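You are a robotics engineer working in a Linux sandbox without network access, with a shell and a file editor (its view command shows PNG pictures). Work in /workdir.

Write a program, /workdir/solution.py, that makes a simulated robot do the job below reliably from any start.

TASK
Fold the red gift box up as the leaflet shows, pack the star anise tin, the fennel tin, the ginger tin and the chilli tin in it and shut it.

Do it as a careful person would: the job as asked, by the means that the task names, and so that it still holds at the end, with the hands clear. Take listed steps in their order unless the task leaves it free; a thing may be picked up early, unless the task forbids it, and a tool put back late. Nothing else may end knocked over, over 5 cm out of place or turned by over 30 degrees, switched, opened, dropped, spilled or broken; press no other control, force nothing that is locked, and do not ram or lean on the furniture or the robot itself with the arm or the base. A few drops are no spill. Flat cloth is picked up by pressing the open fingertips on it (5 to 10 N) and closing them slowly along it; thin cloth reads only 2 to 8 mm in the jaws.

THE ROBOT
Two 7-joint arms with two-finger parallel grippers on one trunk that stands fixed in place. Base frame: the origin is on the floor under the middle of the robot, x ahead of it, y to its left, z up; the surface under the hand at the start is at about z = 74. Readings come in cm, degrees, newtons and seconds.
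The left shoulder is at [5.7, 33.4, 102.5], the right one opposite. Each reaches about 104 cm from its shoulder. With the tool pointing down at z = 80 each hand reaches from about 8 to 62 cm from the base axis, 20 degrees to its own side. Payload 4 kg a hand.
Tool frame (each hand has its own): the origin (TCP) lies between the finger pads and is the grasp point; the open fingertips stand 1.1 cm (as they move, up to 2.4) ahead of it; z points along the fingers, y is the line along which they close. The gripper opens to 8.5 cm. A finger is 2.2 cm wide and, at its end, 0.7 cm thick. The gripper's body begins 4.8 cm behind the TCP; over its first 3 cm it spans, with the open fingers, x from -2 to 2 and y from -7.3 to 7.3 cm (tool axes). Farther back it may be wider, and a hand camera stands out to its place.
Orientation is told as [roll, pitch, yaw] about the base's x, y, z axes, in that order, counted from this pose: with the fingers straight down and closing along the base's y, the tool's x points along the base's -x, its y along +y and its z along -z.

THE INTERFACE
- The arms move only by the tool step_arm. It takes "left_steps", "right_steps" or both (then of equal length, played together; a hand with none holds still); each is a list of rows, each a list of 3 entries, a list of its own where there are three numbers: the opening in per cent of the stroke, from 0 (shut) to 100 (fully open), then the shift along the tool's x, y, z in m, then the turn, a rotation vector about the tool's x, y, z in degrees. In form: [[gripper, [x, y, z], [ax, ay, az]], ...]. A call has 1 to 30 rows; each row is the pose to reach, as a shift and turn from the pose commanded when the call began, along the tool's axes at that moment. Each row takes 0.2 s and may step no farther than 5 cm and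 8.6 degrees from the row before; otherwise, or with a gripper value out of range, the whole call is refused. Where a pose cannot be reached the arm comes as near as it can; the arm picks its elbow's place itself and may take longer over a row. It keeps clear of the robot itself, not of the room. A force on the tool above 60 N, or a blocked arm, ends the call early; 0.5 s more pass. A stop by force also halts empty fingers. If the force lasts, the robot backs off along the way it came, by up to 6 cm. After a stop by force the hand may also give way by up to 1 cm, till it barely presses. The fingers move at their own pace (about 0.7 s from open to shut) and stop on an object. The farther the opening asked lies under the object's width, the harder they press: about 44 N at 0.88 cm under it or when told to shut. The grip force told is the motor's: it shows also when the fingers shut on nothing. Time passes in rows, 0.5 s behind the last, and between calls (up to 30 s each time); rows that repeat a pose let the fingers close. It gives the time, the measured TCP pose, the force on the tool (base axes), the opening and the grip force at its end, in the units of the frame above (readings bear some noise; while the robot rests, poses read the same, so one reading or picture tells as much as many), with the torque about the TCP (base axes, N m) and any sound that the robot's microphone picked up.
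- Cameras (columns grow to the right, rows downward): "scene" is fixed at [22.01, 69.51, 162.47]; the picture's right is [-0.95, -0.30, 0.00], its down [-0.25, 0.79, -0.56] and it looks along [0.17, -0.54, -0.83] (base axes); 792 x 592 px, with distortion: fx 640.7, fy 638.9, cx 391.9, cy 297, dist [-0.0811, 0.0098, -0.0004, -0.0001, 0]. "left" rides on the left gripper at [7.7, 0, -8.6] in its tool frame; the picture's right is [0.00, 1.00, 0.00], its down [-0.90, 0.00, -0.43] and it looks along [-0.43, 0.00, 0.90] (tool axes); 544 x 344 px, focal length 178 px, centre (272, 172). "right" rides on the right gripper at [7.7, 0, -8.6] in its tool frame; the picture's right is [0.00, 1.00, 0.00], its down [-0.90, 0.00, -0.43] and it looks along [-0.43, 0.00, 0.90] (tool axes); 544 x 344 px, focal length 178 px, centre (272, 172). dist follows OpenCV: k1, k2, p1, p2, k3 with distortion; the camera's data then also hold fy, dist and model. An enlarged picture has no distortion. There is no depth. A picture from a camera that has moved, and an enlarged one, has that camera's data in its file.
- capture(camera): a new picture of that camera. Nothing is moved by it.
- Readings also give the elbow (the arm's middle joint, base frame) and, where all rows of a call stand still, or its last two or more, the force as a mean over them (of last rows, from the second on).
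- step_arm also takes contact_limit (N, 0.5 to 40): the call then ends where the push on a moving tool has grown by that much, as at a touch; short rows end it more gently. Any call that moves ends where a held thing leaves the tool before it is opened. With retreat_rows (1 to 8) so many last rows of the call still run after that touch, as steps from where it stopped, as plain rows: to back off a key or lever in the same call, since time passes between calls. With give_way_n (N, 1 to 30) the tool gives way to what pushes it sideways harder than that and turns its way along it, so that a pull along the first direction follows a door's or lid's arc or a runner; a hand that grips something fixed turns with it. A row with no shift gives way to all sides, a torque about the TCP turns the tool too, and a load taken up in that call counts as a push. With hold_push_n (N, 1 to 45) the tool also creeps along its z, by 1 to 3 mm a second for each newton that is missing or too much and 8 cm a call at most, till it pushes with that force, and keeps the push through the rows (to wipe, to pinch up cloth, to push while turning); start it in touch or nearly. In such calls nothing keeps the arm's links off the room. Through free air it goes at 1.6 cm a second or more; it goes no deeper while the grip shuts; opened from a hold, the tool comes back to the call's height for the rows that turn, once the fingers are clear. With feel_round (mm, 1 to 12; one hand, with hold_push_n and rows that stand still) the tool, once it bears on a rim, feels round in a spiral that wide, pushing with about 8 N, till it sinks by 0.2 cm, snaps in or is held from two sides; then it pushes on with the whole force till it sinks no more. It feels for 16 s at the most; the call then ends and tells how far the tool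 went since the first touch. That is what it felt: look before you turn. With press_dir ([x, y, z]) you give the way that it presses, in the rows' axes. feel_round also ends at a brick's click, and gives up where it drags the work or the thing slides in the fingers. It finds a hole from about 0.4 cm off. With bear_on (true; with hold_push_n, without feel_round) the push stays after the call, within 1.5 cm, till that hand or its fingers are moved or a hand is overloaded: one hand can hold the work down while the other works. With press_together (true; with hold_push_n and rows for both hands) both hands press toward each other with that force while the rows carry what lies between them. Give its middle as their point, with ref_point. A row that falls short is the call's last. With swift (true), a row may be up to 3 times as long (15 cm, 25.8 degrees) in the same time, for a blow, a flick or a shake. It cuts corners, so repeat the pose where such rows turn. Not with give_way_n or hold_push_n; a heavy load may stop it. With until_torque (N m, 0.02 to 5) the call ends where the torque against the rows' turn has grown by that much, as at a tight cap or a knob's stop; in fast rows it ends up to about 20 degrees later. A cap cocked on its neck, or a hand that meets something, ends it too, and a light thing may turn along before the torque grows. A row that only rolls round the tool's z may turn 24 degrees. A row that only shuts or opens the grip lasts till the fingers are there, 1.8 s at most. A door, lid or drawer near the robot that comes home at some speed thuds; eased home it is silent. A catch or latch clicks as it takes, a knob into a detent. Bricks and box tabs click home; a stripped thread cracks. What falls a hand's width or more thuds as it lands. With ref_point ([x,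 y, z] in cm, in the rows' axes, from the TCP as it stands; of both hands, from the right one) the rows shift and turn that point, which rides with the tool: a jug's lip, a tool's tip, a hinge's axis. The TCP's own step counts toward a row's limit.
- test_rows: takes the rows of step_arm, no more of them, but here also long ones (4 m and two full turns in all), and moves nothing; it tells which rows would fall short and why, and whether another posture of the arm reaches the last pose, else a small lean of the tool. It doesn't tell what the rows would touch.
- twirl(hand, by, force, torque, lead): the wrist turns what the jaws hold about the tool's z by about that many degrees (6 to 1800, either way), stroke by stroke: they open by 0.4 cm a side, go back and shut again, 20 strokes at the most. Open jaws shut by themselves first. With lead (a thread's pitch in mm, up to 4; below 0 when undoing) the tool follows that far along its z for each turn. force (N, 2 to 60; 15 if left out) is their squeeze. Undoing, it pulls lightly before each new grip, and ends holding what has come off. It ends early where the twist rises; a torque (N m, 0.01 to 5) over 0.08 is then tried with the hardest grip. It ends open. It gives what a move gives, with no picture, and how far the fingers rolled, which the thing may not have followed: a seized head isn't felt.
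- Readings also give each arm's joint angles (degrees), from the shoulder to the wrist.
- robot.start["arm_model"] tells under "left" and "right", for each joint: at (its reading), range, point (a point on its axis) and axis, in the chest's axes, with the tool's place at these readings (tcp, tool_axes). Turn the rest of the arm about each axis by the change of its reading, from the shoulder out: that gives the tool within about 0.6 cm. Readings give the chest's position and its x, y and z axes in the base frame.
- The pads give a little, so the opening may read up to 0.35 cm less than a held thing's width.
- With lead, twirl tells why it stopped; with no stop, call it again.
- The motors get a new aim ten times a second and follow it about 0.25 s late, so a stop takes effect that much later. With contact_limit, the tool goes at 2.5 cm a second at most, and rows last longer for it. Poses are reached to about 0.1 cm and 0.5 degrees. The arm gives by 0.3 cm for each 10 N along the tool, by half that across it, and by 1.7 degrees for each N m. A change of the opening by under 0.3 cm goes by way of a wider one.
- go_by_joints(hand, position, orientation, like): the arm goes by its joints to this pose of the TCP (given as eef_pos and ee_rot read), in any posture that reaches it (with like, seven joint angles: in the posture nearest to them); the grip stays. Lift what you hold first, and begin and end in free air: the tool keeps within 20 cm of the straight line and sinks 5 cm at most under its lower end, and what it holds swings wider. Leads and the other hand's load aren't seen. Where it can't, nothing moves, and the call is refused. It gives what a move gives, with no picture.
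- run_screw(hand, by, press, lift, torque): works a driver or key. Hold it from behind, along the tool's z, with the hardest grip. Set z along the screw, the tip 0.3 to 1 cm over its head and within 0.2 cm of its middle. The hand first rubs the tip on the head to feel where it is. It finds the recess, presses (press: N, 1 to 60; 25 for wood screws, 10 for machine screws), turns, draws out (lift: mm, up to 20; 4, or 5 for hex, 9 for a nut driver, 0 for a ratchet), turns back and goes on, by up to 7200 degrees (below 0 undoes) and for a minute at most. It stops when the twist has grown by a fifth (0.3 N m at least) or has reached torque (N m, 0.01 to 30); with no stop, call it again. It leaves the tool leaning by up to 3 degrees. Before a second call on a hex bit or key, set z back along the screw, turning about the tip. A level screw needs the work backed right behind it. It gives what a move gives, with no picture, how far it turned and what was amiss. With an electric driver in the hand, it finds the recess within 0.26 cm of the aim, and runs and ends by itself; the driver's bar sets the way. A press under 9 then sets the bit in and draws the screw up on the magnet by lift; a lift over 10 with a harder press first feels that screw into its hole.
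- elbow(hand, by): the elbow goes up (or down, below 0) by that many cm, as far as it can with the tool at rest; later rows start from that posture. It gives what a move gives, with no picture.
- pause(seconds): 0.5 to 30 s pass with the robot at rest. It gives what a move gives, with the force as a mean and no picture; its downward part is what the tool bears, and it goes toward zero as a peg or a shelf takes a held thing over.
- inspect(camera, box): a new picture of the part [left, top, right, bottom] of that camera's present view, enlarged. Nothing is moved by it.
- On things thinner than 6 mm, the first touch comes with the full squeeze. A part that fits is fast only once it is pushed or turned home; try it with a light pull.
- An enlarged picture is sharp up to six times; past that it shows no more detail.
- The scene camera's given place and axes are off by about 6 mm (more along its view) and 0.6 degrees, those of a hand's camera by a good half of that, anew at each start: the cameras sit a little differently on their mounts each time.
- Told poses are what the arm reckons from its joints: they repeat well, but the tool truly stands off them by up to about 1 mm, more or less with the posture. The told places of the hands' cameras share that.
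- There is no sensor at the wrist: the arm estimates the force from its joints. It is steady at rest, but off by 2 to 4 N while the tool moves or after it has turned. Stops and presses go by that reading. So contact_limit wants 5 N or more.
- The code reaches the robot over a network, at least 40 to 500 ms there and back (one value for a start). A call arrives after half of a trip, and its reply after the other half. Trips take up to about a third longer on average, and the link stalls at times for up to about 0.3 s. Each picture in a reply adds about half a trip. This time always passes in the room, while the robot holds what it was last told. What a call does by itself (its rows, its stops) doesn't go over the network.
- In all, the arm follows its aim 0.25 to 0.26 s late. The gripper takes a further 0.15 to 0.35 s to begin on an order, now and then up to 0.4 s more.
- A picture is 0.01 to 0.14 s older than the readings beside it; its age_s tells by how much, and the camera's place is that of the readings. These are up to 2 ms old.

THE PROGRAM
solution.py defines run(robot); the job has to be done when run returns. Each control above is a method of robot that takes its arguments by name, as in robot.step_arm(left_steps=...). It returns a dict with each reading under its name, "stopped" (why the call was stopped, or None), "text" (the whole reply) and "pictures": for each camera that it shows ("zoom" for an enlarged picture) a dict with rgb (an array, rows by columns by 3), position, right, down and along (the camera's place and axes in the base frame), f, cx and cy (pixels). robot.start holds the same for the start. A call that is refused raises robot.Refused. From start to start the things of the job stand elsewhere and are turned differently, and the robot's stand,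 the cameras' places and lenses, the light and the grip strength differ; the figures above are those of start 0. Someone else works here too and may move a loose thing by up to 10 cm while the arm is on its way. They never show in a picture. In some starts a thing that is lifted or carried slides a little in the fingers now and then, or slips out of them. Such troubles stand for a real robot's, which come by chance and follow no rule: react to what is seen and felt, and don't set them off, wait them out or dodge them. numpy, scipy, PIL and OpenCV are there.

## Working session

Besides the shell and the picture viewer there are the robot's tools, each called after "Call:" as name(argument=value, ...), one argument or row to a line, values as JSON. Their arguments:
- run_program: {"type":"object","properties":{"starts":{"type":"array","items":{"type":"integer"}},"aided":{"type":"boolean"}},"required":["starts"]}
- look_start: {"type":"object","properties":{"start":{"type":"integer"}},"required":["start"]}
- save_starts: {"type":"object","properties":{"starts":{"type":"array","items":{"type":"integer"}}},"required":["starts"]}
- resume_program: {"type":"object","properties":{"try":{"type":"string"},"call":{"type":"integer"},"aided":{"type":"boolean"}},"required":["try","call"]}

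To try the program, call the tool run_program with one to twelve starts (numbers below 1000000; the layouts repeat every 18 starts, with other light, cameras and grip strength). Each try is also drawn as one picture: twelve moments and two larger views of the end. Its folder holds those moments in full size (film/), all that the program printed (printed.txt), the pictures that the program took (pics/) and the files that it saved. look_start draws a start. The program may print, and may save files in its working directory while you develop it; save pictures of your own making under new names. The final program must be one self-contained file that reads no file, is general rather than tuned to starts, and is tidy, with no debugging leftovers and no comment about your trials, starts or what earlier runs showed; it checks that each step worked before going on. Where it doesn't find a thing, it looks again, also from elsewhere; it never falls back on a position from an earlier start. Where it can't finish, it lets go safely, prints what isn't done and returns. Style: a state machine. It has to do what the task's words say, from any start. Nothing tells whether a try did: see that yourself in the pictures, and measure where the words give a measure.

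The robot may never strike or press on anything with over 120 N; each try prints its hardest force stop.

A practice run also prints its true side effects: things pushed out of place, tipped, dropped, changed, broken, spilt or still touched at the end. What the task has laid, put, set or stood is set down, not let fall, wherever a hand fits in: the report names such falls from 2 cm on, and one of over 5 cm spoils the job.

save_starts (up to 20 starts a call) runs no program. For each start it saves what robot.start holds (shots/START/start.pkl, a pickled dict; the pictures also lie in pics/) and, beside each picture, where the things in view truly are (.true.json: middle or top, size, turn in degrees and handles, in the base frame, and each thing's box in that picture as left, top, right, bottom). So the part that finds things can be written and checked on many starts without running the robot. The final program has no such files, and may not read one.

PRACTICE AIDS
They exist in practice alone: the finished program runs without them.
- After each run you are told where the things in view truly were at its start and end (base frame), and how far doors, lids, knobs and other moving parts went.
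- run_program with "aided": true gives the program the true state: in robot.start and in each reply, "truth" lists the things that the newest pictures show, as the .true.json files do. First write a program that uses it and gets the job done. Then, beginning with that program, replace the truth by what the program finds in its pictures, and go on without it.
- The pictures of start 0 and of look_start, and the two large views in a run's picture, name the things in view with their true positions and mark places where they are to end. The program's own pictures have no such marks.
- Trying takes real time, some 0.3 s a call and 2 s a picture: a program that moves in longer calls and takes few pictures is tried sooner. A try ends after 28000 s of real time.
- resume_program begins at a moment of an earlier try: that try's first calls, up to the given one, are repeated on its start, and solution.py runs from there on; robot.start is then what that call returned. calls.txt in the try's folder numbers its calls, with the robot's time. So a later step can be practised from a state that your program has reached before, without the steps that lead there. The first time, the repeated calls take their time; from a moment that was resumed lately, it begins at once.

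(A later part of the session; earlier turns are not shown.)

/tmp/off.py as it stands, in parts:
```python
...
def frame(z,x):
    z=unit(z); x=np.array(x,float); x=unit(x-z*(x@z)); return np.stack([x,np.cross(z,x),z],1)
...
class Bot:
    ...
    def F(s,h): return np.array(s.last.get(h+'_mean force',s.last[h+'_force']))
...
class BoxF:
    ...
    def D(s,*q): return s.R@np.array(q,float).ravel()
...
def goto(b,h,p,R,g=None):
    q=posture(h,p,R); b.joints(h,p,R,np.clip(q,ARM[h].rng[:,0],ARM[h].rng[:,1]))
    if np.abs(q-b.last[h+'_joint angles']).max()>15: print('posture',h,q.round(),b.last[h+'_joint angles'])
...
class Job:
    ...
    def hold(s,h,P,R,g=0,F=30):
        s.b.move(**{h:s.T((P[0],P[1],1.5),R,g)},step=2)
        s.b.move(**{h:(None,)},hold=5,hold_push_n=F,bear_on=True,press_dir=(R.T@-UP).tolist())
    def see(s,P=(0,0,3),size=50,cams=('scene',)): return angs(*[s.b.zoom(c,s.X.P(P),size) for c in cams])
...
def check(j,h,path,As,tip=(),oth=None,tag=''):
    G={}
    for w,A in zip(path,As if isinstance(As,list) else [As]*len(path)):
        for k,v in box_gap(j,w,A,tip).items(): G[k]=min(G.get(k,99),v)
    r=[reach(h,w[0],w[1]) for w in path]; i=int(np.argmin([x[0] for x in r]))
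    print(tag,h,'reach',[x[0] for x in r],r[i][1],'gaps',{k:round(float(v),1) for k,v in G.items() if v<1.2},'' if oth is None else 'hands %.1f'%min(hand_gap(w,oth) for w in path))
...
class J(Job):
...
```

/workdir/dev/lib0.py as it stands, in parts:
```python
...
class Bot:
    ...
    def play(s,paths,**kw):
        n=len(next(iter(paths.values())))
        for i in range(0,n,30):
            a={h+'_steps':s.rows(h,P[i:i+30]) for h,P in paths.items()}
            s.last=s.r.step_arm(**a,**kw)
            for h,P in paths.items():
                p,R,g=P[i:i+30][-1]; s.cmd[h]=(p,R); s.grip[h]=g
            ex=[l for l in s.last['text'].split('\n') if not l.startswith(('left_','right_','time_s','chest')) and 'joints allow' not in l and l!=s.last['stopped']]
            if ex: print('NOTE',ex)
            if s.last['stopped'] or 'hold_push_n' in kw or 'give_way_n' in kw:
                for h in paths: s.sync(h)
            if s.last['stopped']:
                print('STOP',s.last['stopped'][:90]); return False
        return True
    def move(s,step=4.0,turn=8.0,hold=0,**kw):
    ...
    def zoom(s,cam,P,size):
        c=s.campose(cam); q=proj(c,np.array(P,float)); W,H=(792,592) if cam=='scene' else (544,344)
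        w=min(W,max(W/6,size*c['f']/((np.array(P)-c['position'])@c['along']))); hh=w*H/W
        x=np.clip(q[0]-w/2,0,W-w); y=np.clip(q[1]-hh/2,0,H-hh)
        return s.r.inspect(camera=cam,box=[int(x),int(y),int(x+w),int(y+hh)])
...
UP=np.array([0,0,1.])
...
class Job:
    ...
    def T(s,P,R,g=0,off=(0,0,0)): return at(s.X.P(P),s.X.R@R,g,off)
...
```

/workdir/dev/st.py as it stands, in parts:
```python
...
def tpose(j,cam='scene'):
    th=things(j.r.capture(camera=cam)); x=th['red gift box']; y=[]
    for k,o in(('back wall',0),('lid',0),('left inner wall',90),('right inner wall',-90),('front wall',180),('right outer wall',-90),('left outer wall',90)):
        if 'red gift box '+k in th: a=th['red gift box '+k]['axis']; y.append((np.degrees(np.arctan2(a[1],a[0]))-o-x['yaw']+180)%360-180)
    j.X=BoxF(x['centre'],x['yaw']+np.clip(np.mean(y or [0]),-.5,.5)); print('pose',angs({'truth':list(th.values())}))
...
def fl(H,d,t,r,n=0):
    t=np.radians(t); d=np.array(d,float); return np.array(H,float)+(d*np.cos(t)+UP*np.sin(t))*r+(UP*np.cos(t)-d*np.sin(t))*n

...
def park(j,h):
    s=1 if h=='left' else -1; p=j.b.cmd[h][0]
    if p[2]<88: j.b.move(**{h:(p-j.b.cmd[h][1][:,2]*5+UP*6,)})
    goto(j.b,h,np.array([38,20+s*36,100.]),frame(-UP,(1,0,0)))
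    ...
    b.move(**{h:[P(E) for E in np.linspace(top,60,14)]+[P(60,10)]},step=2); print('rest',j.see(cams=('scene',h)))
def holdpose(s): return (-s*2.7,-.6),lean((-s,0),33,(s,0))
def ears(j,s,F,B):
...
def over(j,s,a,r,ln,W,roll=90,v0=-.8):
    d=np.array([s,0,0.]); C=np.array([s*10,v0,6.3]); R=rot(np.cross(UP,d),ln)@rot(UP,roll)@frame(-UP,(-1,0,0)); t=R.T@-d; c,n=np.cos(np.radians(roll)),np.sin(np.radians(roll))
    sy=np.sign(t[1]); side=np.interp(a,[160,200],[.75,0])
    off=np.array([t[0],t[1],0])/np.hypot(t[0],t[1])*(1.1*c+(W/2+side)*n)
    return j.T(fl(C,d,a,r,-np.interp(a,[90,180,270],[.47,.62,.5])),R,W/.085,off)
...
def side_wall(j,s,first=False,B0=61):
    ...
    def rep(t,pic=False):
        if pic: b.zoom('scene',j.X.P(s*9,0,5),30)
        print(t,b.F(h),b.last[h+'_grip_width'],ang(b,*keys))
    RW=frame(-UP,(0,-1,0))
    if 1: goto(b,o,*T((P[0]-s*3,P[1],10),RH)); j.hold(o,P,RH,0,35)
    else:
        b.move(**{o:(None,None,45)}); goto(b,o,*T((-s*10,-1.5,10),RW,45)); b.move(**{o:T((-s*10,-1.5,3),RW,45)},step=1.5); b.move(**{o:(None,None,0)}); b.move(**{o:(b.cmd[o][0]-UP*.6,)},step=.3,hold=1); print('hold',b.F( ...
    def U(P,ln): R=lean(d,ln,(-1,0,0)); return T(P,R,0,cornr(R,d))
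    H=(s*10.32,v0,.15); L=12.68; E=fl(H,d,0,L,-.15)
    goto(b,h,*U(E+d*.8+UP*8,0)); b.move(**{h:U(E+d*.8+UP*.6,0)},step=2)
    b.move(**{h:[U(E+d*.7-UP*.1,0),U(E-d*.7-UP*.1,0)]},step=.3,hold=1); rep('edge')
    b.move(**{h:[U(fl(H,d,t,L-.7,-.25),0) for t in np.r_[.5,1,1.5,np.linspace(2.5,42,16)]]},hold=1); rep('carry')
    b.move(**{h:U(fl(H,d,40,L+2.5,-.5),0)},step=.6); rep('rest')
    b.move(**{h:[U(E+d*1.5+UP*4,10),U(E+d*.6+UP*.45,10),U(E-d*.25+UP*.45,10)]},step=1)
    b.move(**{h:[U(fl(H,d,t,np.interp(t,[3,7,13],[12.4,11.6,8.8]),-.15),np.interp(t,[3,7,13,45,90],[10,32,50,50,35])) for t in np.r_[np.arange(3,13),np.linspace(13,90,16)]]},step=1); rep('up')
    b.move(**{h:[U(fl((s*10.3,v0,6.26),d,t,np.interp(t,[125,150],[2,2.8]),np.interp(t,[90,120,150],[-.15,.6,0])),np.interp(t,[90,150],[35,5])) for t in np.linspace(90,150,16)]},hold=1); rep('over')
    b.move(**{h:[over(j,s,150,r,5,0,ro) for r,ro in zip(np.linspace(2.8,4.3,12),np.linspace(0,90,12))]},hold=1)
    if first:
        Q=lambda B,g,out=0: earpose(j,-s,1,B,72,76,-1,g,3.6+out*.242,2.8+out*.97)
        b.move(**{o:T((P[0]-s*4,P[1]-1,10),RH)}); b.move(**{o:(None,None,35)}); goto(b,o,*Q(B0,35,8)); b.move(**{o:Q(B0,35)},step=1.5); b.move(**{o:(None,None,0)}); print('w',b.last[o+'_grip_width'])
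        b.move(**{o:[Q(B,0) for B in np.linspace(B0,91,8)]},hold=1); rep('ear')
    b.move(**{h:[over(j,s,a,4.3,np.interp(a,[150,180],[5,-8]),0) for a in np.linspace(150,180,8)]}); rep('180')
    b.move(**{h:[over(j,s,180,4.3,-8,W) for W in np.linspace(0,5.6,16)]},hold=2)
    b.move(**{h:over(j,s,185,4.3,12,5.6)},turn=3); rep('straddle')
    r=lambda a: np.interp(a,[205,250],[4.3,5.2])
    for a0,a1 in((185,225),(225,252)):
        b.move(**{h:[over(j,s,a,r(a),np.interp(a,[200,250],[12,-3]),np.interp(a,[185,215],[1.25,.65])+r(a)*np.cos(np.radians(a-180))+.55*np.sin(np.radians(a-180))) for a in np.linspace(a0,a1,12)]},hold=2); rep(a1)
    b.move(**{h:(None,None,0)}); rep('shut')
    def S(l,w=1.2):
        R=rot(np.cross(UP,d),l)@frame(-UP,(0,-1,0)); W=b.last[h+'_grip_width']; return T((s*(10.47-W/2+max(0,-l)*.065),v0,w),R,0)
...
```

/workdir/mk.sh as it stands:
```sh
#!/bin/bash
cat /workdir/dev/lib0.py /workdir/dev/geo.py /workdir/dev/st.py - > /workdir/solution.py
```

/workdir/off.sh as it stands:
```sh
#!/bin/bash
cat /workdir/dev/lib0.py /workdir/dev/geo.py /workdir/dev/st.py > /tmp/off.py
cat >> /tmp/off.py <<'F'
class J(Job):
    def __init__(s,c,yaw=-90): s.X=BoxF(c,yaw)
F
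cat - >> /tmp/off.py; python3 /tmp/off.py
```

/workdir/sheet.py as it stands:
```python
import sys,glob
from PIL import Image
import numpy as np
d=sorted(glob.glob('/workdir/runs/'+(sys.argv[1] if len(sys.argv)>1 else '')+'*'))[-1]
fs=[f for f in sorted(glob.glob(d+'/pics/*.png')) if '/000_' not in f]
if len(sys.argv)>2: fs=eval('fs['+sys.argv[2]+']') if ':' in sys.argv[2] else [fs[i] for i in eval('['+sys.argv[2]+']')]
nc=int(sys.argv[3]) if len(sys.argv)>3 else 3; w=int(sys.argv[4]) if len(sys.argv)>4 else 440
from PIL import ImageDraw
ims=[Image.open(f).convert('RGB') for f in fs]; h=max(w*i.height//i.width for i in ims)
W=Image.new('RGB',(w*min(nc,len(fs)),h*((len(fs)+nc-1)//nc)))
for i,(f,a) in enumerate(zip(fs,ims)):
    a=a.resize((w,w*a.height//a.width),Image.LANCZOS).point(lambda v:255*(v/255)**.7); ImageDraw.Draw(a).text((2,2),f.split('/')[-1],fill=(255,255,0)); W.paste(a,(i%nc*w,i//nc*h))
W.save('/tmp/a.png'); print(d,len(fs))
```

Call:
resume_program(
  try="047_start2",
  call=118,
  aided=true,
)

```text
start 2: the program ran to its end; ended at 388 s after 26 calls; force stops 1, the hardest at 60 N; side effects: gift box right front ear is still touched; gift box left back ear is still touched; picture: runs/048_start2/film.png
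truly, at the start (base frame, cm): red gift box middle [33.5, 16.3, 74.1], turned -82.0 degrees; star anise tin middle [32.7, -30.1, 76.0], turned -170.0 degrees; red gift box inside top [33.9, 16.3, 74.3], turned -82.0 degrees; fennel tin middle [38.6, -25.1, 76.0], turned -145.0 degrees; ginger tin middle [27.6, -24.2, 76.0], turned -120.0 degrees; chilli tin middle [33.6, -19.2, 76.0], turned -95.0 degrees; red gift box right lid wing middle [53.3, 7.5, 74.1], turned to 0.0 degrees (shut 90.0, open 0.0); red gift box right back ear middle [44.3, 5.0, 74.1], turned to 0.0 degrees (shut 90.0, open 0.0); red gift box lid middle [51.6, 18.9, 74.1], turned to -0.0 degrees (shut 90.0, open 0.0); red gift box tuck flap middle [60.2, 20.1, 74.1], turned to -0.0 degrees (shut 90.0, open 0.0); red gift box back wall middle [42.6, 17.6, 74.1], turned to -0.0 degrees (shut 90.0, open 0.0); leaflet middle [77.8, 21.2, 87.3], turned -85.0 degrees; red t-shirt middle [63.8, -33.2, 78.8], its own corners (two of the hem, then the upper outer ends) [[73.2, -32.4, 74.7], [62.8, -35.1, 74.6], [71.9, -20.3, 75.6], [70.7, -39.2, 74.5]], the middle of its top edge [52.8, -30.0, 74.9], 12% lying open; red gift box right outer wall middle [35.4, 3.0, 74.1], turned to 0.0 degrees (shut 90.0, open 0.0); red gift box right wall top middle [35.9, -0.3, 74.1], turned to 0.0 degrees (shut 90.0, open 0.0); spice tray middle [33.1, -24.6, 74.6], turned -140.0 degrees
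truly, at the end (base frame, cm): red gift box middle [44.2, 21.9, 74.3], turned -90.0 degrees; star anise tin middle [32.7, -30.1, 76.0], turned -170.0 degrees; red gift box inside top [44.6, 21.9, 74.4], turned -90.0 degrees; fennel tin middle [38.6, -25.1, 76.0], turned -145.0 degrees; ginger tin middle [27.6, -24.2, 76.0], turned -120.0 degrees; chilli tin middle [33.6, -19.2, 76.0], turned -95.0 degrees; red gift box left back ear middle [47.8, 32.7, 77.3], turned to 71.4 degrees (shut 90.0, open 0.0); red gift box right front ear middle [40.7, 11.8, 77.1], turned to 88.3 degrees (shut 90.0, open 0.0); red gift box right back ear middle [47.5, 11.5, 77.1], turned to 82.9 degrees (shut 90.0, open 0.0); red gift box right outer wall middle [44.1, 8.5, 74.2], turned to 0.8 degrees (shut 90.0, open 0.0); red gift box left outer wall middle [44.2, 35.3, 74.5], turned to 0.4 degrees (shut 90.0, open 0.0); red gift box left front ear middle [40.8, 32.2, 77.3], turned to 84.5 degrees (shut 90.0, open 0.0); red gift box right wall top middle [44.1, 5.1, 74.2], turned to 5.2 degrees (shut 90.0, open 0.0); red gift box left wall top middle [44.3, 38.7, 74.5], turned to -0.6 degrees (shut 90.0, open 0.0); red gift box left lid wing middle [50.3, 33.2, 86.6], turned to 0.2 degrees (shut 90.0, open 0.0); red gift box left inner wall middle [44.3, 42.0, 74.6], turned to 0.6 degrees (shut 90.0, open 0.0)
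truly, parts that move: red gift box right lid wing turns from 90 (shut) to 0 (open) degrees: 0 at the start, 0 to 0.2 on the way, 0.2 at the end; red gift box right back ear turns from 90 (shut) to 0 (open) degrees: 0 at the start, -0.9 to 153.2 on the way, 82.9 at the end; red gift box lid turns from 90 (shut) to 0 (open) degrees: -0 at the start, -0.2 to -0 on the way, -0.2 at the end; red gift box tuck flap turns from 90 (shut) to 0 (open) degrees: -0 at the start, -0 to -0 on the way, -0 at the end; red gift box back wall turns from 90 (shut) to 0 (open) degrees: -0 at the start, -0 to 63.1 on the way, 60.5 at the end; red gift box right outer wall turns from 90 (shut) to 0 (open) degrees: 0 at the start, 0 to 0.8 on the way, 0.8 at the end; red gift box right wall top turns from 90 (shut) to 0 (open) degrees: 0 at the start, -0.7 to 5.3 on the way, 5.2 at the end; red gift box left inner wall turns from 90 (shut) to 0 (open) degrees: -0 at the start, -0 to 0.9 on the way, 0.6 at the end
pose lfe=85 lbe=82 rbe=83 lo=0 lt=-1 li=1 rt=-1 ri=0 lw=0 rw=0 | [44.2, 22.1, 74.2] -90.0 0
edge [ -0.8 -11.8   8.1] 0.0 ro=0.1 rt=-0.6 ri=0.5 rfe=84.2 F=89.6 B=61.4
carry [ 0.8 -0.3  0. ] 0.0 ro=0.6 rt=2.7 ri=-1.6 rfe=84.2 F=89.6 B=61.4
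rest [0.6 1.3 1.7] 0.0 ro=0.6 rt=2.7 ri=-1.6 rfe=84.2 F=89.6 B=61.4
NOTE ['stops so far: 1, the hardest at 60 N']
STOP stopped in row 9 (left hand): the force on the tool passed its limit at 60 N (the readings
up [-1.5  0.5  3.3] 0.0 ro=0.5 rt=5.3 ri=0.9 rfe=84.0 F=89.6 B=60.7
NOTE ['stops so far: 1, the hardest at 60 N']
over [-0.7  1.6  4.1] 0.0 ro=0.5 rt=5.3 rfe=84.0 rbe=83.1 F=89.6 B=60.7
NOTE ['stops so far: 1, the hardest at 60 N']
NOTE ['stops so far: 1, the hardest at 60 N']
NOTE ['stops so far: 1, the hardest at 60 N']
NOTE ['stops so far: 1, the hardest at 60 N']
NOTE ['stops so far: 1, the hardest at 60 N']
w 0.29
NOTE ['stops so far: 1, the hardest at 60 N']
ear [-0.9 -1.4  1.2] 0.0 rfe=83.9 rbe=83.0
NOTE ['stops so far: 1, the hardest at 60 N']
180 [-0.1 -2.1  2.5] 0.0 rfe=83.9 rbe=83.0 F=89.6
NOTE ['stops so far: 1, the hardest at 60 N']
NOTE ['stops so far: 1, the hardest at 60 N']
straddle [-1.7  0.6  3.5] 5.64 ro=0.2 rfe=83.9 rbe=82.9
NOTE ['stops so far: 1, the hardest at 60 N']
225 [-0.18 -0.86  0.98] 4.39 ro=0.2 rt=5.3 rfe=84.2 rbe=82.9
NOTE ['stops so far: 1, the hardest at 60 N']
252 [-0.14  0.04  0.65] 2.81 ro=0.2 rt=5.3 rfe=84.8 rbe=82.9
NOTE ['stops so far: 1, the hardest at 60 N']
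shut [-1.08 -1.17  1.07] 0.44 ro=0.2 rt=5.2 rfe=92.4 rbe=82.9
NOTE ['stops so far: 1, the hardest at 60 N']
5 [1.44 5.61 4.05] 0.47 ro=0.8 rt=5.2 rfe=88.3 rbe=82.9
```

```bash
cd /workdir
python3 - <<'E'
s=open('dev/st.py').read()
s=s.replace("U(E+d*.7-UP*.1,0),U(E-d*.7-UP*.1,0)","U(E+d*.7-UP*.08,0),U(E-d*.7-UP*.08,0)")
s=s.replace("b.move(**{h:[U(fl(H,d,t,L-.7,-.25),0) for t in np.r_[.5,1,1.5,np.linspace(2.5,42,16)]]},hold=1)","H2=(s*16.76,v0,.15); b.move(**{h:[U(fl(H2,d,t,6.24-.75,-.23),0) for t in np.r_[1,2,np.linspace(4,50,12)]]},hold=1)")
s=s.replace("U(fl(H,d,40,L+2.5,-.5),0)","U(fl(H2,d,50,8.5,-.5),0)")
s=s.replace("""    b.move(**{h:[over(j,s,150,r,5,0,ro) for r,ro in zip(np.linspace(2.8,4.3,12),np.linspace(0,90,12))]},hold=1)
""","""    b.move(**{h:[over(j,s,150,2.8,5,0,ro) for ro in np.linspace(0,90,12)]},hold=1)
""")
s=s.replace("b.move(**{h:[over(j,s,a,4.3,np.interp(a,[150,180],[5,-8]),0) for a in np.linspace(150,180,8)]}); rep('180')",
"b.move(**{h:[over(j,s,a,np.interp(a,[150,180],[2.8,2]),np.interp(a,[150,180],[5,-8]),0) for a in np.linspace(150,200,12)]},hold=1); rep('200'); b.move(**{h:[over(j,s,180,2,-8,0),over(j,s,180,4.3,-8,0)]},step=.4); rep('180')")
open('dev/st.py','w').write(s)
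s=open('dev/lib0.py').read()
s=s.replace("'time_s','chest'))","'time_s','chest','stops so'))").replace("print('STOP',s.last['stopped'][:90]); return False","print('STOP',s.last['stopped'][:90]); raise SystemExit")
open('dev/lib0.py','w').write(s)
E
./mk.sh <<'E'
def run(robot):
    j=Job(robot,(44.2,22.1),-90); b=j.b; tpose(j)
    side_wall(j,1,True); tpose(j)
    side_wall(j,-1)
    park(j,'left'); park(j,'right'); tpose(j)
E
```

```text
(no output)
```

Call:
resume_program(
  try="047_start2",
  call=118,
  aided=true,
)

```text
start 2: the program ran to its end; ended at 472 s after 59 calls; force stops 0; side effects: gift box is still touched; gift box left side is still touched; gift box left inner is still touched; picture: runs/049_start2/film.png
truly, at the start (base frame, cm): red gift box middle [33.5, 16.3, 74.1], turned -82.0 degrees; star anise tin middle [32.7, -30.1, 76.0], turned -170.0 degrees; red gift box inside top [33.9, 16.3, 74.3], turned -82.0 degrees; fennel tin middle [38.6, -25.1, 76.0], turned -145.0 degrees; ginger tin middle [27.6, -24.2, 76.0], turned -120.0 degrees; chilli tin middle [33.6, -19.2, 76.0], turned -95.0 degrees; red gift box right lid wing middle [53.3, 7.5, 74.1], turned to 0.0 degrees (shut 90.0, open 0.0); red gift box right back ear middle [44.3, 5.0, 74.1], turned to 0.0 degrees (shut 90.0, open 0.0); red gift box lid middle [51.6, 18.9, 74.1], turned to -0.0 degrees (shut 90.0, open 0.0); red gift box tuck flap middle [60.2, 20.1, 74.1], turned to -0.0 degrees (shut 90.0, open 0.0); red gift box back wall middle [42.6, 17.6, 74.1], turned to -0.0 degrees (shut 90.0, open 0.0); leaflet middle [77.8, 21.2, 87.3], turned -85.0 degrees; red t-shirt middle [63.8, -33.2, 78.8], its own corners (two of the hem, then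 the upper outer ends) [[73.2, -32.4, 74.7], [62.8, -35.1, 74.6], [71.9, -20.3, 75.6], [70.7, -39.2, 74.5]], the middle of its top edge [52.8, -30.0, 74.9], 12% lying open; red gift box right outer wall middle [35.4, 3.0, 74.1], turned to 0.0 degrees (shut 90.0, open 0.0); red gift box right wall top middle [35.9, -0.3, 74.1], turned to 0.0 degrees (shut 90.0, open 0.0); spice tray middle [33.1, -24.6, 74.6], turned -140.0 degrees
truly, at the end (base frame, cm): red gift box middle [44.4, 22.3, 74.1], turned -90.0 degrees; star anise tin middle [32.7, -30.1, 76.0], turned -170.0 degrees; red gift box inside top [44.8, 22.3, 74.3], turned -90.0 degrees; fennel tin middle [38.6, -25.1, 76.0], turned -145.0 degrees; ginger tin middle [27.6, -24.2, 76.0], turned -120.0 degrees; chilli tin middle [33.6, -19.2, 76.0], turned -95.0 degrees; red gift box left inner wall middle [44.4, 30.8, 77.4], turned to 64.7 degrees (shut 90.0, open 0.0); red gift box left outer wall middle [44.4, 32.6, 77.2], turned to 90.4 degrees (shut 90.0, open 0.0); red gift box left wall top middle [44.4, 32.2, 80.2], turned to 93.8 degrees (shut 90.0, open 0.0); red gift box left front ear middle [40.9, 32.3, 77.1], turned to 90.0 degrees (shut 90.0, open 0.0); red gift box left back ear middle [48.1, 32.3, 77.3], turned to 90.0 degrees (shut 90.0, open 0.0); red gift box right inner wall middle [44.4, 12.6, 77.2], turned to 87.5 degrees (shut 90.0, open 0.0); red gift box right outer wall middle [44.4, 11.9, 77.2], turned to 89.5 degrees (shut 90.0, open 0.0); red gift box right front ear middle [40.9, 12.3, 77.1], turned to 89.5 degrees (shut 90.0, open 0.0); red gift box front wall middle [38.1, 22.3, 77.2], turned to 88.5 degrees (shut 90.0, open 0.0); red gift box right wall top middle [44.4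, 12.3, 80.2], turned to 91.9 degrees (shut 90.0, open 0.0)
truly, parts that move: red gift box right lid wing turns from 90 (shut) to 0 (open) degrees: 0 at the start, 0 to 0.2 on the way, 0.2 at the end; red gift box right back ear turns from 90 (shut) to 0 (open) degrees: 0 at the start, 0 to 95.3 on the way, 89.5 at the end; red gift box lid turns from 90 (shut) to 0 (open) degrees: -0 at the start, -0.2 to -0 on the way, -0.1 at the end; red gift box tuck flap turns from 90 (shut) to 0 (open) degrees: -0 at the start, -0 to -0 on the way, -0 at the end; red gift box back wall turns from 90 (shut) to 0 (open) degrees: -0 at the start, -0 to 90.9 on the way, 90.3 at the end; red gift box right outer wall turns from 90 (shut) to 0 (open) degrees: 0 at the start, -0.1 to 90.6 on the way, 89.5 at the end; red gift box right wall top turns from 90 (shut) to 0 (open) degrees: 0 at the start, -0.6 to 98.2 on the way, 91.9 at the end; red gift box left inner wall turns from 90 (shut) to 0 (open) degrees: 0.7 at the start, 0.6 to 64.7 on the way, 64.7 at the end
pose lfe=85 lbe=82 rbe=83 lo=0 lt=-1 li=1 rt=-1 ri=0 lw=0 rw=0 | [44.2, 22.1, 74.2] -90.0 0
edge [ -0.1 -10.9   5.7] 0.0 ro=0.1 rt=-0.6 ri=0.5 rfe=84.2 F=89.6 B=61.4
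carry [-2.8 -8.8  9.1] 0.0 ro=-0.1 rt=9.8 ri=39.6 rfe=84.2 F=89.6 B=61.4
rest [1.  1.3 1.1] 0.0 ro=0.0 rt=-0.2 ri=15.5 rfe=84.2 F=89.6 B=61.4
up [-2.   1.2  2.6] 0.0 ro=82.6 rt=5.3 ri=22.8 rfe=88.9 rbe=85.6 F=88.6 B=61.4
over [ 1.5 -3.9  6. ] 0.0 ro=90.6 rt=30.2 ri=34.9 rfe=97.0 rbe=95.3 F=88.5 B=61.4
w 0.31
ear [-0.3 -1.2  4.2] 0.0 ro=90.4 rt=26.2 ri=31.5 rfe=90.0
200 [0.1 0.3 6.1] 0.0 ro=90.4 rt=67.8 ri=34.3 rfe=90.0 rbe=90.0
180 [-1.9 -0.4  3.8] 0.0 ro=90.2 rt=59.8 ri=29.4 rfe=89.8 rbe=89.8
straddle [-1.5  1.1  2.6] 5.64 ro=89.8 rt=62.8 ri=31.5 rfe=89.6 rbe=89.6
225 [-0.03  0.64  3.43] 5.07 ro=88.0 rt=94.2 ri=33.5 rfe=89.4 rbe=89.4
252 [-0.72 -2.29  4.79] 2.83 ro=89.1 rt=98.2 ri=62.3 rfe=89.5 rbe=89.5
shut [-0.8  -2.34  4.56] 2.08 ro=90.4 rt=77.8 ri=89.5 rfe=90.1 rbe=90.3
5 [-1.95 -5.97 12.29] 1.17 ro=89.8 rt=69.7 ri=107.5 rfe=89.6 rbe=89.6
-3 [-0.29  0.06 11.45] 0.99 ro=90.4 rt=74.7 ri=105.5 rfe=90.0 rbe=90.0
5 [-0.06  2.09  9.1 ] 1.09 ro=89.8 rt=75.2 ri=105.0 rfe=89.6 rbe=89.6
NOTE ['heard: click, click']
-3 [-1.74 -1.43  9.95] 0.99 ro=90.4 rt=80.2 ri=100.1 rfe=90.0 rbe=90.0
free [ 0.61 -0.2   0.11] 0.0 ro=89.6 rt=80.3 ri=98.9 rfe=89.5
press [-3.74 -3.62 18.4 ] 0.0 ro=90.4 rt=92.8 ri=87.6 rfe=90.1 rbe=90.1
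done [ 0.4 -0.1  1.5] 0.0 ro=89.6 rt=92.2 ri=87.1 rfe=89.5
pose L=-0 lfe=85 rfe=90 lbe=72 rbe=90 ro=90 rt=92 ri=87 lw=0 rw=0 | [44.2, 22.1, 74.1] -90.0 0
edge [ 1.  16.4 -1.6] 0.0 lo=0.1 lt=-0.7 li=0.6 F=88.5 B=90.9
carry [ 0.3 11.8  4.4] 0.0 lo=-0.1 lt=11.6 li=39.7 F=88.5 B=90.9
rest [ 1.4  2.2 -2.4] 0.0 lt=-0.4 li=15.6 F=88.5 B=90.3
up [ 0.7  6.  -3.4] 0.0 lo=83.4 lt=5.3 li=22.7 lfe=89.0 F=88.5
over [1.4 6.9 0.4] 0.0 lo=90.4 lt=32.5 li=35.8 lfe=90.1 F=88.5
200 [ 0.  -0.7  3. ] 0.0 lo=90.4 lt=66.0 li=35.8 lfe=90.0 lbe=90.0 F=88.5
HANDS -0.7
180 [0.4 0.3 0.1] 0.0 lo=90.4 lt=58.2 li=29.8 lfe=90.0 F=88.5
HANDS -0.7
straddle [-0.2 -1.4 -0.5] 5.64 lo=88.9 lt=62.3 li=32.5 lfe=89.5 lbe=89.4 F=88.5
225 [0.04 0.02 0.74] 4.52 lo=87.9 lt=92.6 li=37.4 lfe=89.4 lbe=89.2 F=88.5
STOP stopped in row 14 (left hand): the held thing left the tool; the commanded pose is now the
```

```bash
cd /workdir
python3 - <<'E'
s=open('dev/lib0.py').read()
s=s.replace("""            if s.last['stopped']:
""","""            if s.last['stopped'] and 'left the tool' in s.last['stopped']:
                k=i+int(s.last['stopped'].split()[3]); print('LEFT',s.last['stopped'])
                return s.play({h:P[min(k,n-1):] for h,P in paths.items()},**kw)
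            if s.last['stopped']:
""")
open('dev/lib0.py','w').write(s)
s=open('dev/st.py').read()
s=s.replace("[5,-8]","[5,-4]").replace(",-8,0)",",-4,0)").replace(",-8,W)",",-4,W)").replace("(-s*2.7,-.6)","(-s*3,-.6)")
open('dev/st.py','w').write(s)
E
./off.sh <<'E'
j=J((44.2,22))
A=dict(F=88,B=90,ro=90,rt=90,ri=90,rfe=90,rbe=90,lfe=87,lbe=87)
P=holdpose(-1)[0]
for o in (over(j,-1,180,4.3,-4,5.6),over(j,-1,180,4.3,-4,0)):
  check(j,'right',[j.T((P[0]+a,P[1],w),holdpose(-1)[1]) for a,w in((3,10),(1.5,5),(0,.3))],A,tip=('base',),oth=o,tag=str(P))
E
grep -n capture runs/049_start2/calls.txt | tail -2
./mk.sh <<'E'
def run(robot):
    j=Job(robot,(44.2,22.1),-90); b=j.b; tpose(j)
    side_wall(j,-1)
    park(j,'left'); park(j,'right'); tpose(j); j.b.zoom('scene',j.X.P(0,2,10),50)
E
```

```text
(3, -0.6) right reach [48, 49, 51] [ 34.  40.  -8.  97. -45.  29.  88.   5.] gaps {'base': 1.0, 'F': 0.3, 'B': 0.9, 'L': 0.2, 'rfe': 0.7, 'rbe': 1.0, 'ro': 0.7, 'rt': 0.2, 'ri': 0.2, 'rw': 0.2} hands 2.5
(3, -0.6) right reach [48, 49, 51] [ 34.  40.  -8.  97. -45.  29.  88.   5.] gaps {'base': 1.0, 'F': 0.3, 'B': 0.9, 'L': 0.2, 'rfe': 0.7, 'rbe': 1.0, 'ro': 0.7, 'rt': 0.2, 'ri': 0.2, 'rw': 0.2} hands 0.1
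119:119 292.5 s capture
159:159 410.9 s capture
```

```bash
cd /workdir; python3 - <<'E'
s=open('dev/st.py').read()
s=s.replace("b.move(**{h:[over(j,s,180,2,-4,0),over(j,s,180,4.3,-4,0)]},step=.4); rep('180')","")
s=s.replace("[over(j,s,180,4.3,-4,W) for W in np.linspace(0,5.6,16)]","[over(j,s,200-20*min(1,2*f),2+2.3*f,-4-4*min(1,2*f),5.6*f) for f in np.linspace(0,1,16)]")
open('dev/st.py','w').write(s)
E
./mk.sh <<'E'
def run(robot):
    j=Job(robot,(44.2,22.1),-90); b=j.b; tpose(j)
    side_wall(j,-1)
    park(j,'left'); park(j,'right'); tpose(j); j.b.zoom('scene',j.X.P(0,2,10),50)
E
```

```text
(no output)
```

Call:
resume_program(
  try="049_start2",
  call=159,
  aided=true,
)

```text
start 2: the program ran to its end; ended at 507 s after 37 calls; force stops 0; side effects: none; picture: runs/050_start2/film.png
truly, at the start (base frame, cm): red gift box middle [33.5, 16.3, 74.1], turned -82.0 degrees; star anise tin middle [32.7, -30.1, 76.0], turned -170.0 degrees; red gift box inside top [33.9, 16.3, 74.3], turned -82.0 degrees; fennel tin middle [38.6, -25.1, 76.0], turned -145.0 degrees; ginger tin middle [27.6, -24.2, 76.0], turned -120.0 degrees; chilli tin middle [33.6, -19.2, 76.0], turned -95.0 degrees; red gift box right lid wing middle [53.3, 7.5, 74.1], turned to 0.0 degrees (shut 90.0, open 0.0); red gift box right back ear middle [44.3, 5.0, 74.1], turned to 0.0 degrees (shut 90.0, open 0.0); red gift box lid middle [51.6, 18.9, 74.1], turned to -0.0 degrees (shut 90.0, open 0.0); red gift box tuck flap middle [60.2, 20.1, 74.1], turned to -0.0 degrees (shut 90.0, open 0.0); red gift box back wall middle [42.6, 17.6, 74.1], turned to -0.0 degrees (shut 90.0, open 0.0); leaflet middle [77.8, 21.2, 87.3], turned -85.0 degrees; red t-shirt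 middle [63.8, -33.2, 78.8], its own corners (two of the hem, then the upper outer ends) [[73.2, -32.4, 74.7], [62.8, -35.1, 74.6], [71.9, -20.3, 75.6], [70.7, -39.2, 74.5]], the middle of its top edge [52.8, -30.0, 74.9], 12% lying open; red gift box right outer wall middle [35.4, 3.0, 74.1], turned to 0.0 degrees (shut 90.0, open 0.0); red gift box right wall top middle [35.9, -0.3, 74.1], turned to 0.0 degrees (shut 90.0, open 0.0); spice tray middle [33.1, -24.6, 74.6], turned -140.0 degrees
truly, at the end (base frame, cm): red gift box middle [44.3, 22.1, 74.1], turned -90.0 degrees; star anise tin middle [32.7, -30.1, 76.0], turned -170.0 degrees; red gift box inside top [44.7, 22.1, 74.3], turned -90.0 degrees; fennel tin middle [38.6, -25.1, 76.0], turned -145.0 degrees; ginger tin middle [27.6, -24.2, 76.0], turned -120.0 degrees; chilli tin middle [33.6, -19.2, 76.0], turned -95.0 degrees; spice tray middle [33.1, -24.6, 74.6], turned -140.0 degrees; red gift box left lid wing middle [51.5, 33.5, 86.3], turned to 0.1 degrees (shut 90.0, open 0.0); red gift box left wall top middle [44.4, 32.1, 80.2], turned to 93.1 degrees (shut 90.0, open 0.0); red gift box right lid wing middle [51.5, 10.6, 86.3], turned to 0.1 degrees (shut 90.0, open 0.0); red gift box left front ear middle [40.9, 32.1, 77.1], turned to 89.5 degrees (shut 90.0, open 0.0); red gift box left outer wall middle [44.4, 32.5, 77.2], turned to 89.5 degrees (shut 90.0, open 0.0); red gift box left inner wall middle [44.4, 31.7, 77.2], turned to 86.2 degrees (shut 90.0, open 0.0); red gift box left back ear middle [48.0, 32.1, 77.3], turned to 89.5 degrees (shut 90.0, open 0.0); red gift box right wall top middle [44.3, 12.1, 80.2], turned to 91.9 degrees (shut 90.0, open 0.0); red gift box right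 front ear middle [40.8, 12.1, 77.1], turned to 89.5 degrees (shut 90.0, open 0.0)
truly, parts that move: red gift box right lid wing turns from 90 (shut) to 0 (open) degrees: 0 at the start, 0 to 0.2 on the way, 0.1 at the end; red gift box right back ear turns from 90 (shut) to 0 (open) degrees: 0 at the start, 0 to 95.3 on the way, 89.5 at the end; red gift box lid turns from 90 (shut) to 0 (open) degrees: -0 at the start, -0.2 to -0 on the way, -0.1 at the end; red gift box tuck flap turns from 90 (shut) to 0 (open) degrees: -0 at the start, -0 to -0 on the way, -0 at the end; red gift box back wall turns from 90 (shut) to 0 (open) degrees: -0 at the start, -0 to 90.9 on the way, 85.3 at the end; red gift box right outer wall turns from 90 (shut) to 0 (open) degrees: 0 at the start, -0.1 to 90.6 on the way, 89.5 at the end; red gift box right wall top turns from 90 (shut) to 0 (open) degrees: 0 at the start, -0.6 to 98.2 on the way, 91.9 at the end; red gift box left inner wall turns from 90 (shut) to 0 (open) degrees: 0.7 at the start, 0.6 to 110 on the way, 86.2 at the end
pose L=-0 lfe=85 rfe=90 lbe=72 rbe=90 ro=90 rt=92 ri=87 lw=0 rw=0 | [44.2, 22.1, 74.1] -90.0 0
edge [ 0.6 14.8 -1.7] 0.0 lo=0.1 lt=-0.7 li=0.6 F=88.5 B=90.9
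carry [-1.  13.2  5.9] 0.0 lo=-0.1 lt=10.6 li=39.6 F=88.5 B=90.9
rest [ 1.   1.7 -2.7] 0.0 lt=-0.3 li=15.6 F=88.5 B=90.3
up [ 0.7  6.4 -3.4] 0.0 lo=82.9 lt=5.3 li=22.8 lfe=88.9 F=88.5
over [ 0.9  6.3 -0.7] 0.0 lo=90.4 lt=31.8 li=35.7 lfe=90.1 F=88.5
200 [-0.4  0.4  4.4] 0.0 lo=90.4 lt=65.9 li=35.2 lfe=90.0 F=88.5
straddle [-0.5 -1.2  0.9] 5.64 lo=90.1 lt=62.4 li=31.0 lfe=89.7 lbe=89.7 F=88.5
225 [-1.52 -0.42 -0.2 ] 4.47 lo=88.4 lt=92.7 li=37.2 lfe=89.4 lbe=89.3 F=88.5
252 [-0.5  -0.15  2.17] 2.83 lo=90.3 lt=94.2 li=64.6 lfe=89.9 lbe=92.2 F=88.5
shut [-0.43  2.15  1.92] 2.16 lo=90.5 lt=80.0 li=86.0 lfe=93.4 lbe=92.0 F=88.5
5 [-4.25  5.8  11.18] 1.12 lo=89.9 lt=70.0 li=110.0 lfe=89.6 lbe=89.6 F=88.5
-3 [-3.    1.11 10.28] 0.99 lo=90.4 lt=79.2 li=101.2 lfe=90.0 lbe=90.0 F=88.5
5 [-0.97 -2.2   7.01] 1.17 lo=89.6 lt=79.7 li=100.6 lfe=89.5 lbe=89.5 F=88.5
NOTE ['heard: click, click']
-3 [-2.49  2.38  8.13] 0.99 lo=90.4 lt=80.6 li=99.8 lfe=90.0 lbe=90.0 F=88.5
free [-0.09 -0.67 -1.83] 0.0 lo=89.6 lt=80.6 li=98.7 lfe=89.5 F=88.5
press [-3.7  -0.74 18.33] 0.0 lo=89.7 lt=94.3 li=86.1 lfe=89.6 lbe=89.5 F=88.5
done [ 0.3 -0.6 -1.3] 0.0 lt=93.1 li=86.2 F=88.5 B=85.3
pose lfe=90 rfe=90 lbe=90 lo=90 lt=93 li=86 rt=92 lw=0 rw=0 | [44.3, 22.1, 74.1] -90.0 0
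```

```bash
cd /workdir
tail -1 runs/050_start2/calls.txt; python3 sheet.py 050 -1: 1 900
```

```text
196 506.9 s inspect
/workdir/runs/050_start2 1
```

View /tmp/a.png

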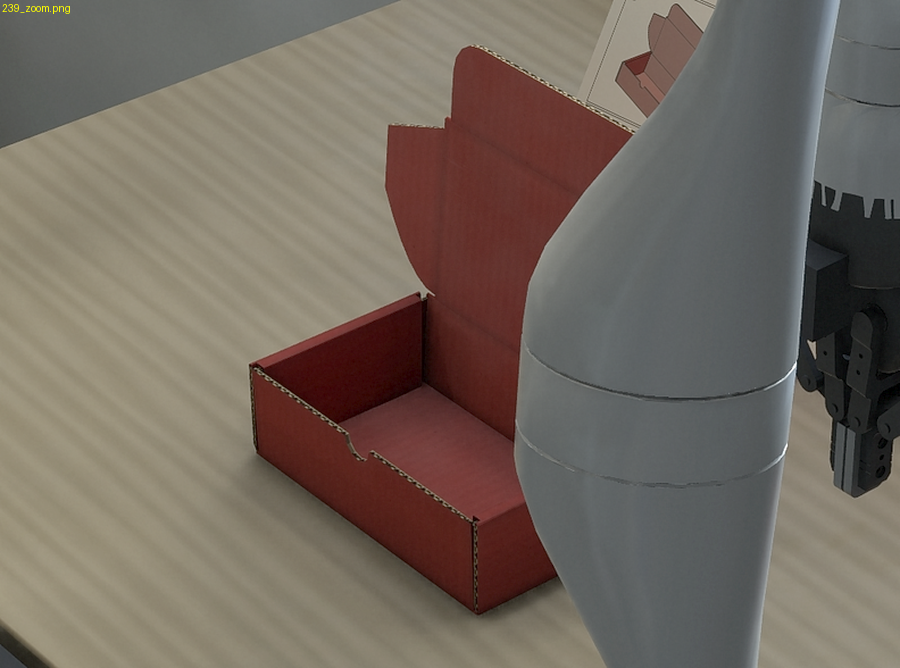

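```bash
cd /workdir
cat >> dev/st.py <<'E'
def lidframe(B,L):
    a,c=np.radians([B,B+L]); return np.array([0,6.15+6.09*np.cos(a),.15+6.09*np.sin(a)]),np.array([0,np.cos(c),np.sin(c)]),np.array([0,-np.sin(c),np.cos(c)])
def wing(j,s,B,top=163,ln=60,cam=1,r=3.6):
    b=getattr(j,'b',None); h='right' if s>0 else 'left'; u=np.array([s,0,0.]); HL,el,nl=lidframe(B,0); k=h[0]+'w'
    R=frame(-(u*np.sin(np.radians(ln))+el*np.cos(np.radians(ln))),cam*el); sy=np.sign(R[:,1]@nl)
    Q=np.array([(a*1.1,sy*y,z) for a in(-1,1) for y,z in((0,0),(.75,0),(1.3,-.6))])@R.T
    def P(A,out=0):
        a=np.radians(A); e=u*np.cos(a)+nl*np.sin(a); t=nl*np.cos(a)-u*np.sin(a)
        C=HL+u*9.2+el*np.interp(A,[50,110],[5,7.4])+e*r-t*(.15+(Q@t).max())+nl*np.interp(A,[0,20,50,95],[0,1.5,1.2,0])
        W=min(5.2,(C-HL)@nl+np.interp(A,[90,125],[2,.2])) if A>90 else 5.2
        return j.T(C-nl*W/2-R[:,2]*out,R,W/.085)
    As=np.linspace(-15,top,30); path=[P(A) for A in As]
    if b is None: return path,As
    b.move(**{h:(None,None,path[0][2])}); goto(b,h,*P(-15,7)); b.move(**{h:path[0]},step=2)
    for a0,a1 in((0,10),(10,20),(20,30)): b.move(**{h:path[a0:a1]},hold=2); print(round(As[a1-1]),b.F(h),b.last[h+'_grip_width'],j.see((s*5,6,12),30))
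    b.move(**{h:[P(A) for A in np.linspace(top,70,12)]+[P(70,7)]}); print('rest',j.see((s*5,6,12),30))
def tuckpose(j,s,B,L,T,g,psi,cam,out=0,u=5,r=1.0):
    HL,el,nl=lidframe(B,L); _,et,nt=lidframe(B,L+T); p=np.radians(psi); a=et*np.sin(p)+np.array([s,0,0])*np.cos(p)
    return j.T(HL+el*11.98+et*(r+1.1*np.cos(p))+np.array([s*u,0,0])+a*out,frame(-a,cam*np.cross(nt,a)),g)
E
./off.sh <<'E'
j=J((44.2,22))
A0=dict(F=88,B=88,**{n+k:90 for n in 'lr' for k in('o','t','i','fe','be')})
for s in(-1,1):
  h='right' if s>0 else 'left'; P,RH=holdpose(s); H=j.T((*P,.3),RH)
  for ln,cam in((60,1),(60,-1)):
    p,As=wing(j,s,88,ln=ln,cam=cam); check(j,h,p[::4]+p[-1:],[{**A0,h[0]+'w':max(a,0)} for a in list(As[::4])+[As[-1]]],tip=(h[0]+'w','L'),oth=H,tag=str((ln,cam)))
  for psi in(35,60,85):
    for cam in(1,-1):
      LT=[(0,0),(-20,30),(-40,70),(-55,112)]
      check(j,h,[tuckpose(j,s,88,L,T,0,psi,cam) for L,T in LT],[{**A0,'lw':95,'rw':95,'L':L,'T':T} for L,T in LT],tip=('T',),oth=H,tag='tuck'+str((psi,cam)))
E
```

```text
(60, 1) left reach [42, 43, 45, 47, 49, 50, 49, 49, 49] [-57.  74. -59.  75.  -0.  73. 106. -55.] gaps {'L': 0.0, 'T': 0.7, 'lw': -0.3} hands 7.7
(60, -1) left reach [42, 43, 45, 47, 49, 50, 49, 49, 50] [-57.  74. -59.  75.  -0.  73. -74. -55.] gaps {'L': 0.0, 'T': 0.7, 'lw': -0.3} hands 7.7
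tuck(35, 1) left reach [50, 52, 45, 35] [-25.  52.   6. 110. -86.  76.  41.   5.] gaps {'L': 0.9, 'T': -0.1, 'lw': -0.9} hands 9.5
tuck(35, -1) left reach [50, 51, 42, 35] [ -25.   52.    6.  110.  -86.   76. -139.    5.] gaps {'L': 0.9, 'T': -0.1, 'lw': -0.9} hands 9.5
tuck(60, 1) left reach [51, 49, 33, 13] [ -20.   39.   -0.  132. -120.   55.   61.    0.] gaps {'L': 0.8, 'T': -0.2, 'lw': -0.7} hands 8.9
tuck(60, -1) left reach [51, 49, 32, 13] [ -20.   39.   -0.  132. -120.   55. -119.    0.] gaps {'L': 0.8, 'T': -0.2, 'lw': -0.7} hands 6.1
tuck(85, 1) left reach [52, 49, 30, 4] [ -7.  34. -18. 140. 170.  50. 100. -10.] gaps {'L': 0.7, 'T': -0.2, 'lw': 1.1} hands 4.6
tuck(85, -1) left reach [52, 49, 30, 4] [ -7.  34. -18. 140. 170.  50. -80. -10.] gaps {'L': 0.7, 'T': -0.2, 'lw': 1.1} hands 2.6
(60, 1) right reach [53, 47, 42, 40, 41, 42, 43, 45, 46] [-13.  63. -53. 103. -47.  19. 121.  45.] gaps {'L': 0.0, 'T': 0.7, 'rw': -0.3} hands 7.7
(60, -1) right reach [55, 49, 44, 42, 43, 44, 45, 47, 48] [ 14.  50.  -7. 103. -87.  52. -35.   5.] gaps {'L': 0.0, 'T': 0.7, 'rw': -0.3} hands 7.7
tuck(35, 1) right reach [54, 53, 44, 30] [  40.   53.   13.  108. -145.   59. -140.  -10.] gaps {'L': 0.9, 'T': -0.1, 'rw': -0.9} hands 9.5
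tuck(35, -1) right reach [54, 54, 46, 30] [  40.   53.   13.  108. -145.   59.   40.  -10.] gaps {'L': 0.9, 'T': -0.1, 'rw': -0.9} hands 9.5
tuck(60, 1) right reach [61, 64, 55, 31] [ 13.  63. -60. 107. 141.  58. -43.  50.] gaps {'L': 0.8, 'T': -0.2, 'rw': -0.7} hands 6.1
tuck(60, -1) right reach [61, 64, 55, 31] [ 13.  63. -60. 107. 141.  58. 137.  50.] gaps {'L': 0.8, 'T': -0.2, 'rw': -0.7} hands 8.9
tuck(85, 1) right reach [25, 33, 56, 59] [ 47.  55.   6.  35. -10.  88.  46.  -5.] gaps {'L': 0.7, 'T': -0.2, 'rw': 1.1} hands 2.6
tuck(85, -1) right reach [25, 33, 54, 50] [  47.   55.    6.   35.  -10.   88. -134.   -5.] gaps {'L': 0.7, 'T': -0.2, 'rw': 1.1} hands 4.6
```

```bash
cd /workdir; cat >> dev/st.py <<'E'
def hold_base(j,s):
    o='left' if s>0 else 'right'; P,RH=holdpose(s); j.b.move(**{o:(None,None,0)}); goto(j.b,o,*j.T((P[0]-s*4,P[1]-2,11),RH)); j.hold(o,P,RH,0,35)
def unhold(j,s):
    o='left' if s>0 else 'right'; P,RH=holdpose(s); j.b.move(**{o:[j.T((P[0]-s*4,P[1]-2,11),RH),j.T((-s*20,-6,14),RH)]})
def tuck(j,s,B,psi=75,cam=1):
    b=j.b; h='right' if s>0 else 'left'; P=lambda L,T,g,out=0: tuckpose(j,s,B,L,T,g,psi,cam,out,2)
    b.move(**{h:(None,None,60)}); goto(b,h,*P(0,0,60,8)); b.move(**{h:P(0,0,60)},step=2); b.move(**{h:(None,None,0)}); print('w',b.last[h+'_grip_width'])
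    for f0,f1 in((0,.4),(.4,1)): b.move(**{h:[P(-55*f,115*f,0) for f in np.linspace(f0,f1,10)]},hold=2); print(b.F(h),b.last[h+'_grip_width'],j.see((0,10,12),30))
    b.move(**{h:[P(-55+28*f,115-58*f,0) for f in np.linspace(0,1,10)]}); b.move(**{h:(None,None,50)}); b.move(**{h:P(-27,57,50,8)}); print('rest',j.see((0,10,12),30))
E
./mk.sh <<'E'
def run(robot):
    j=Job(robot,(44.3,22.1),-90); b=j.b; tpose(j)
    hold_base(j,-1); wing(j,-1,86); unhold(j,-1); b.move(left=(j.X.P(-22,-8,16),))
    hold_base(j,1); wing(j,1,90); b.move(right=(b.cmd['right'][0]+j.X.D(3,0,16),)); tuck(j,1,90); unhold(j,1); tpose(j)
E
```

```text
(no output)
```

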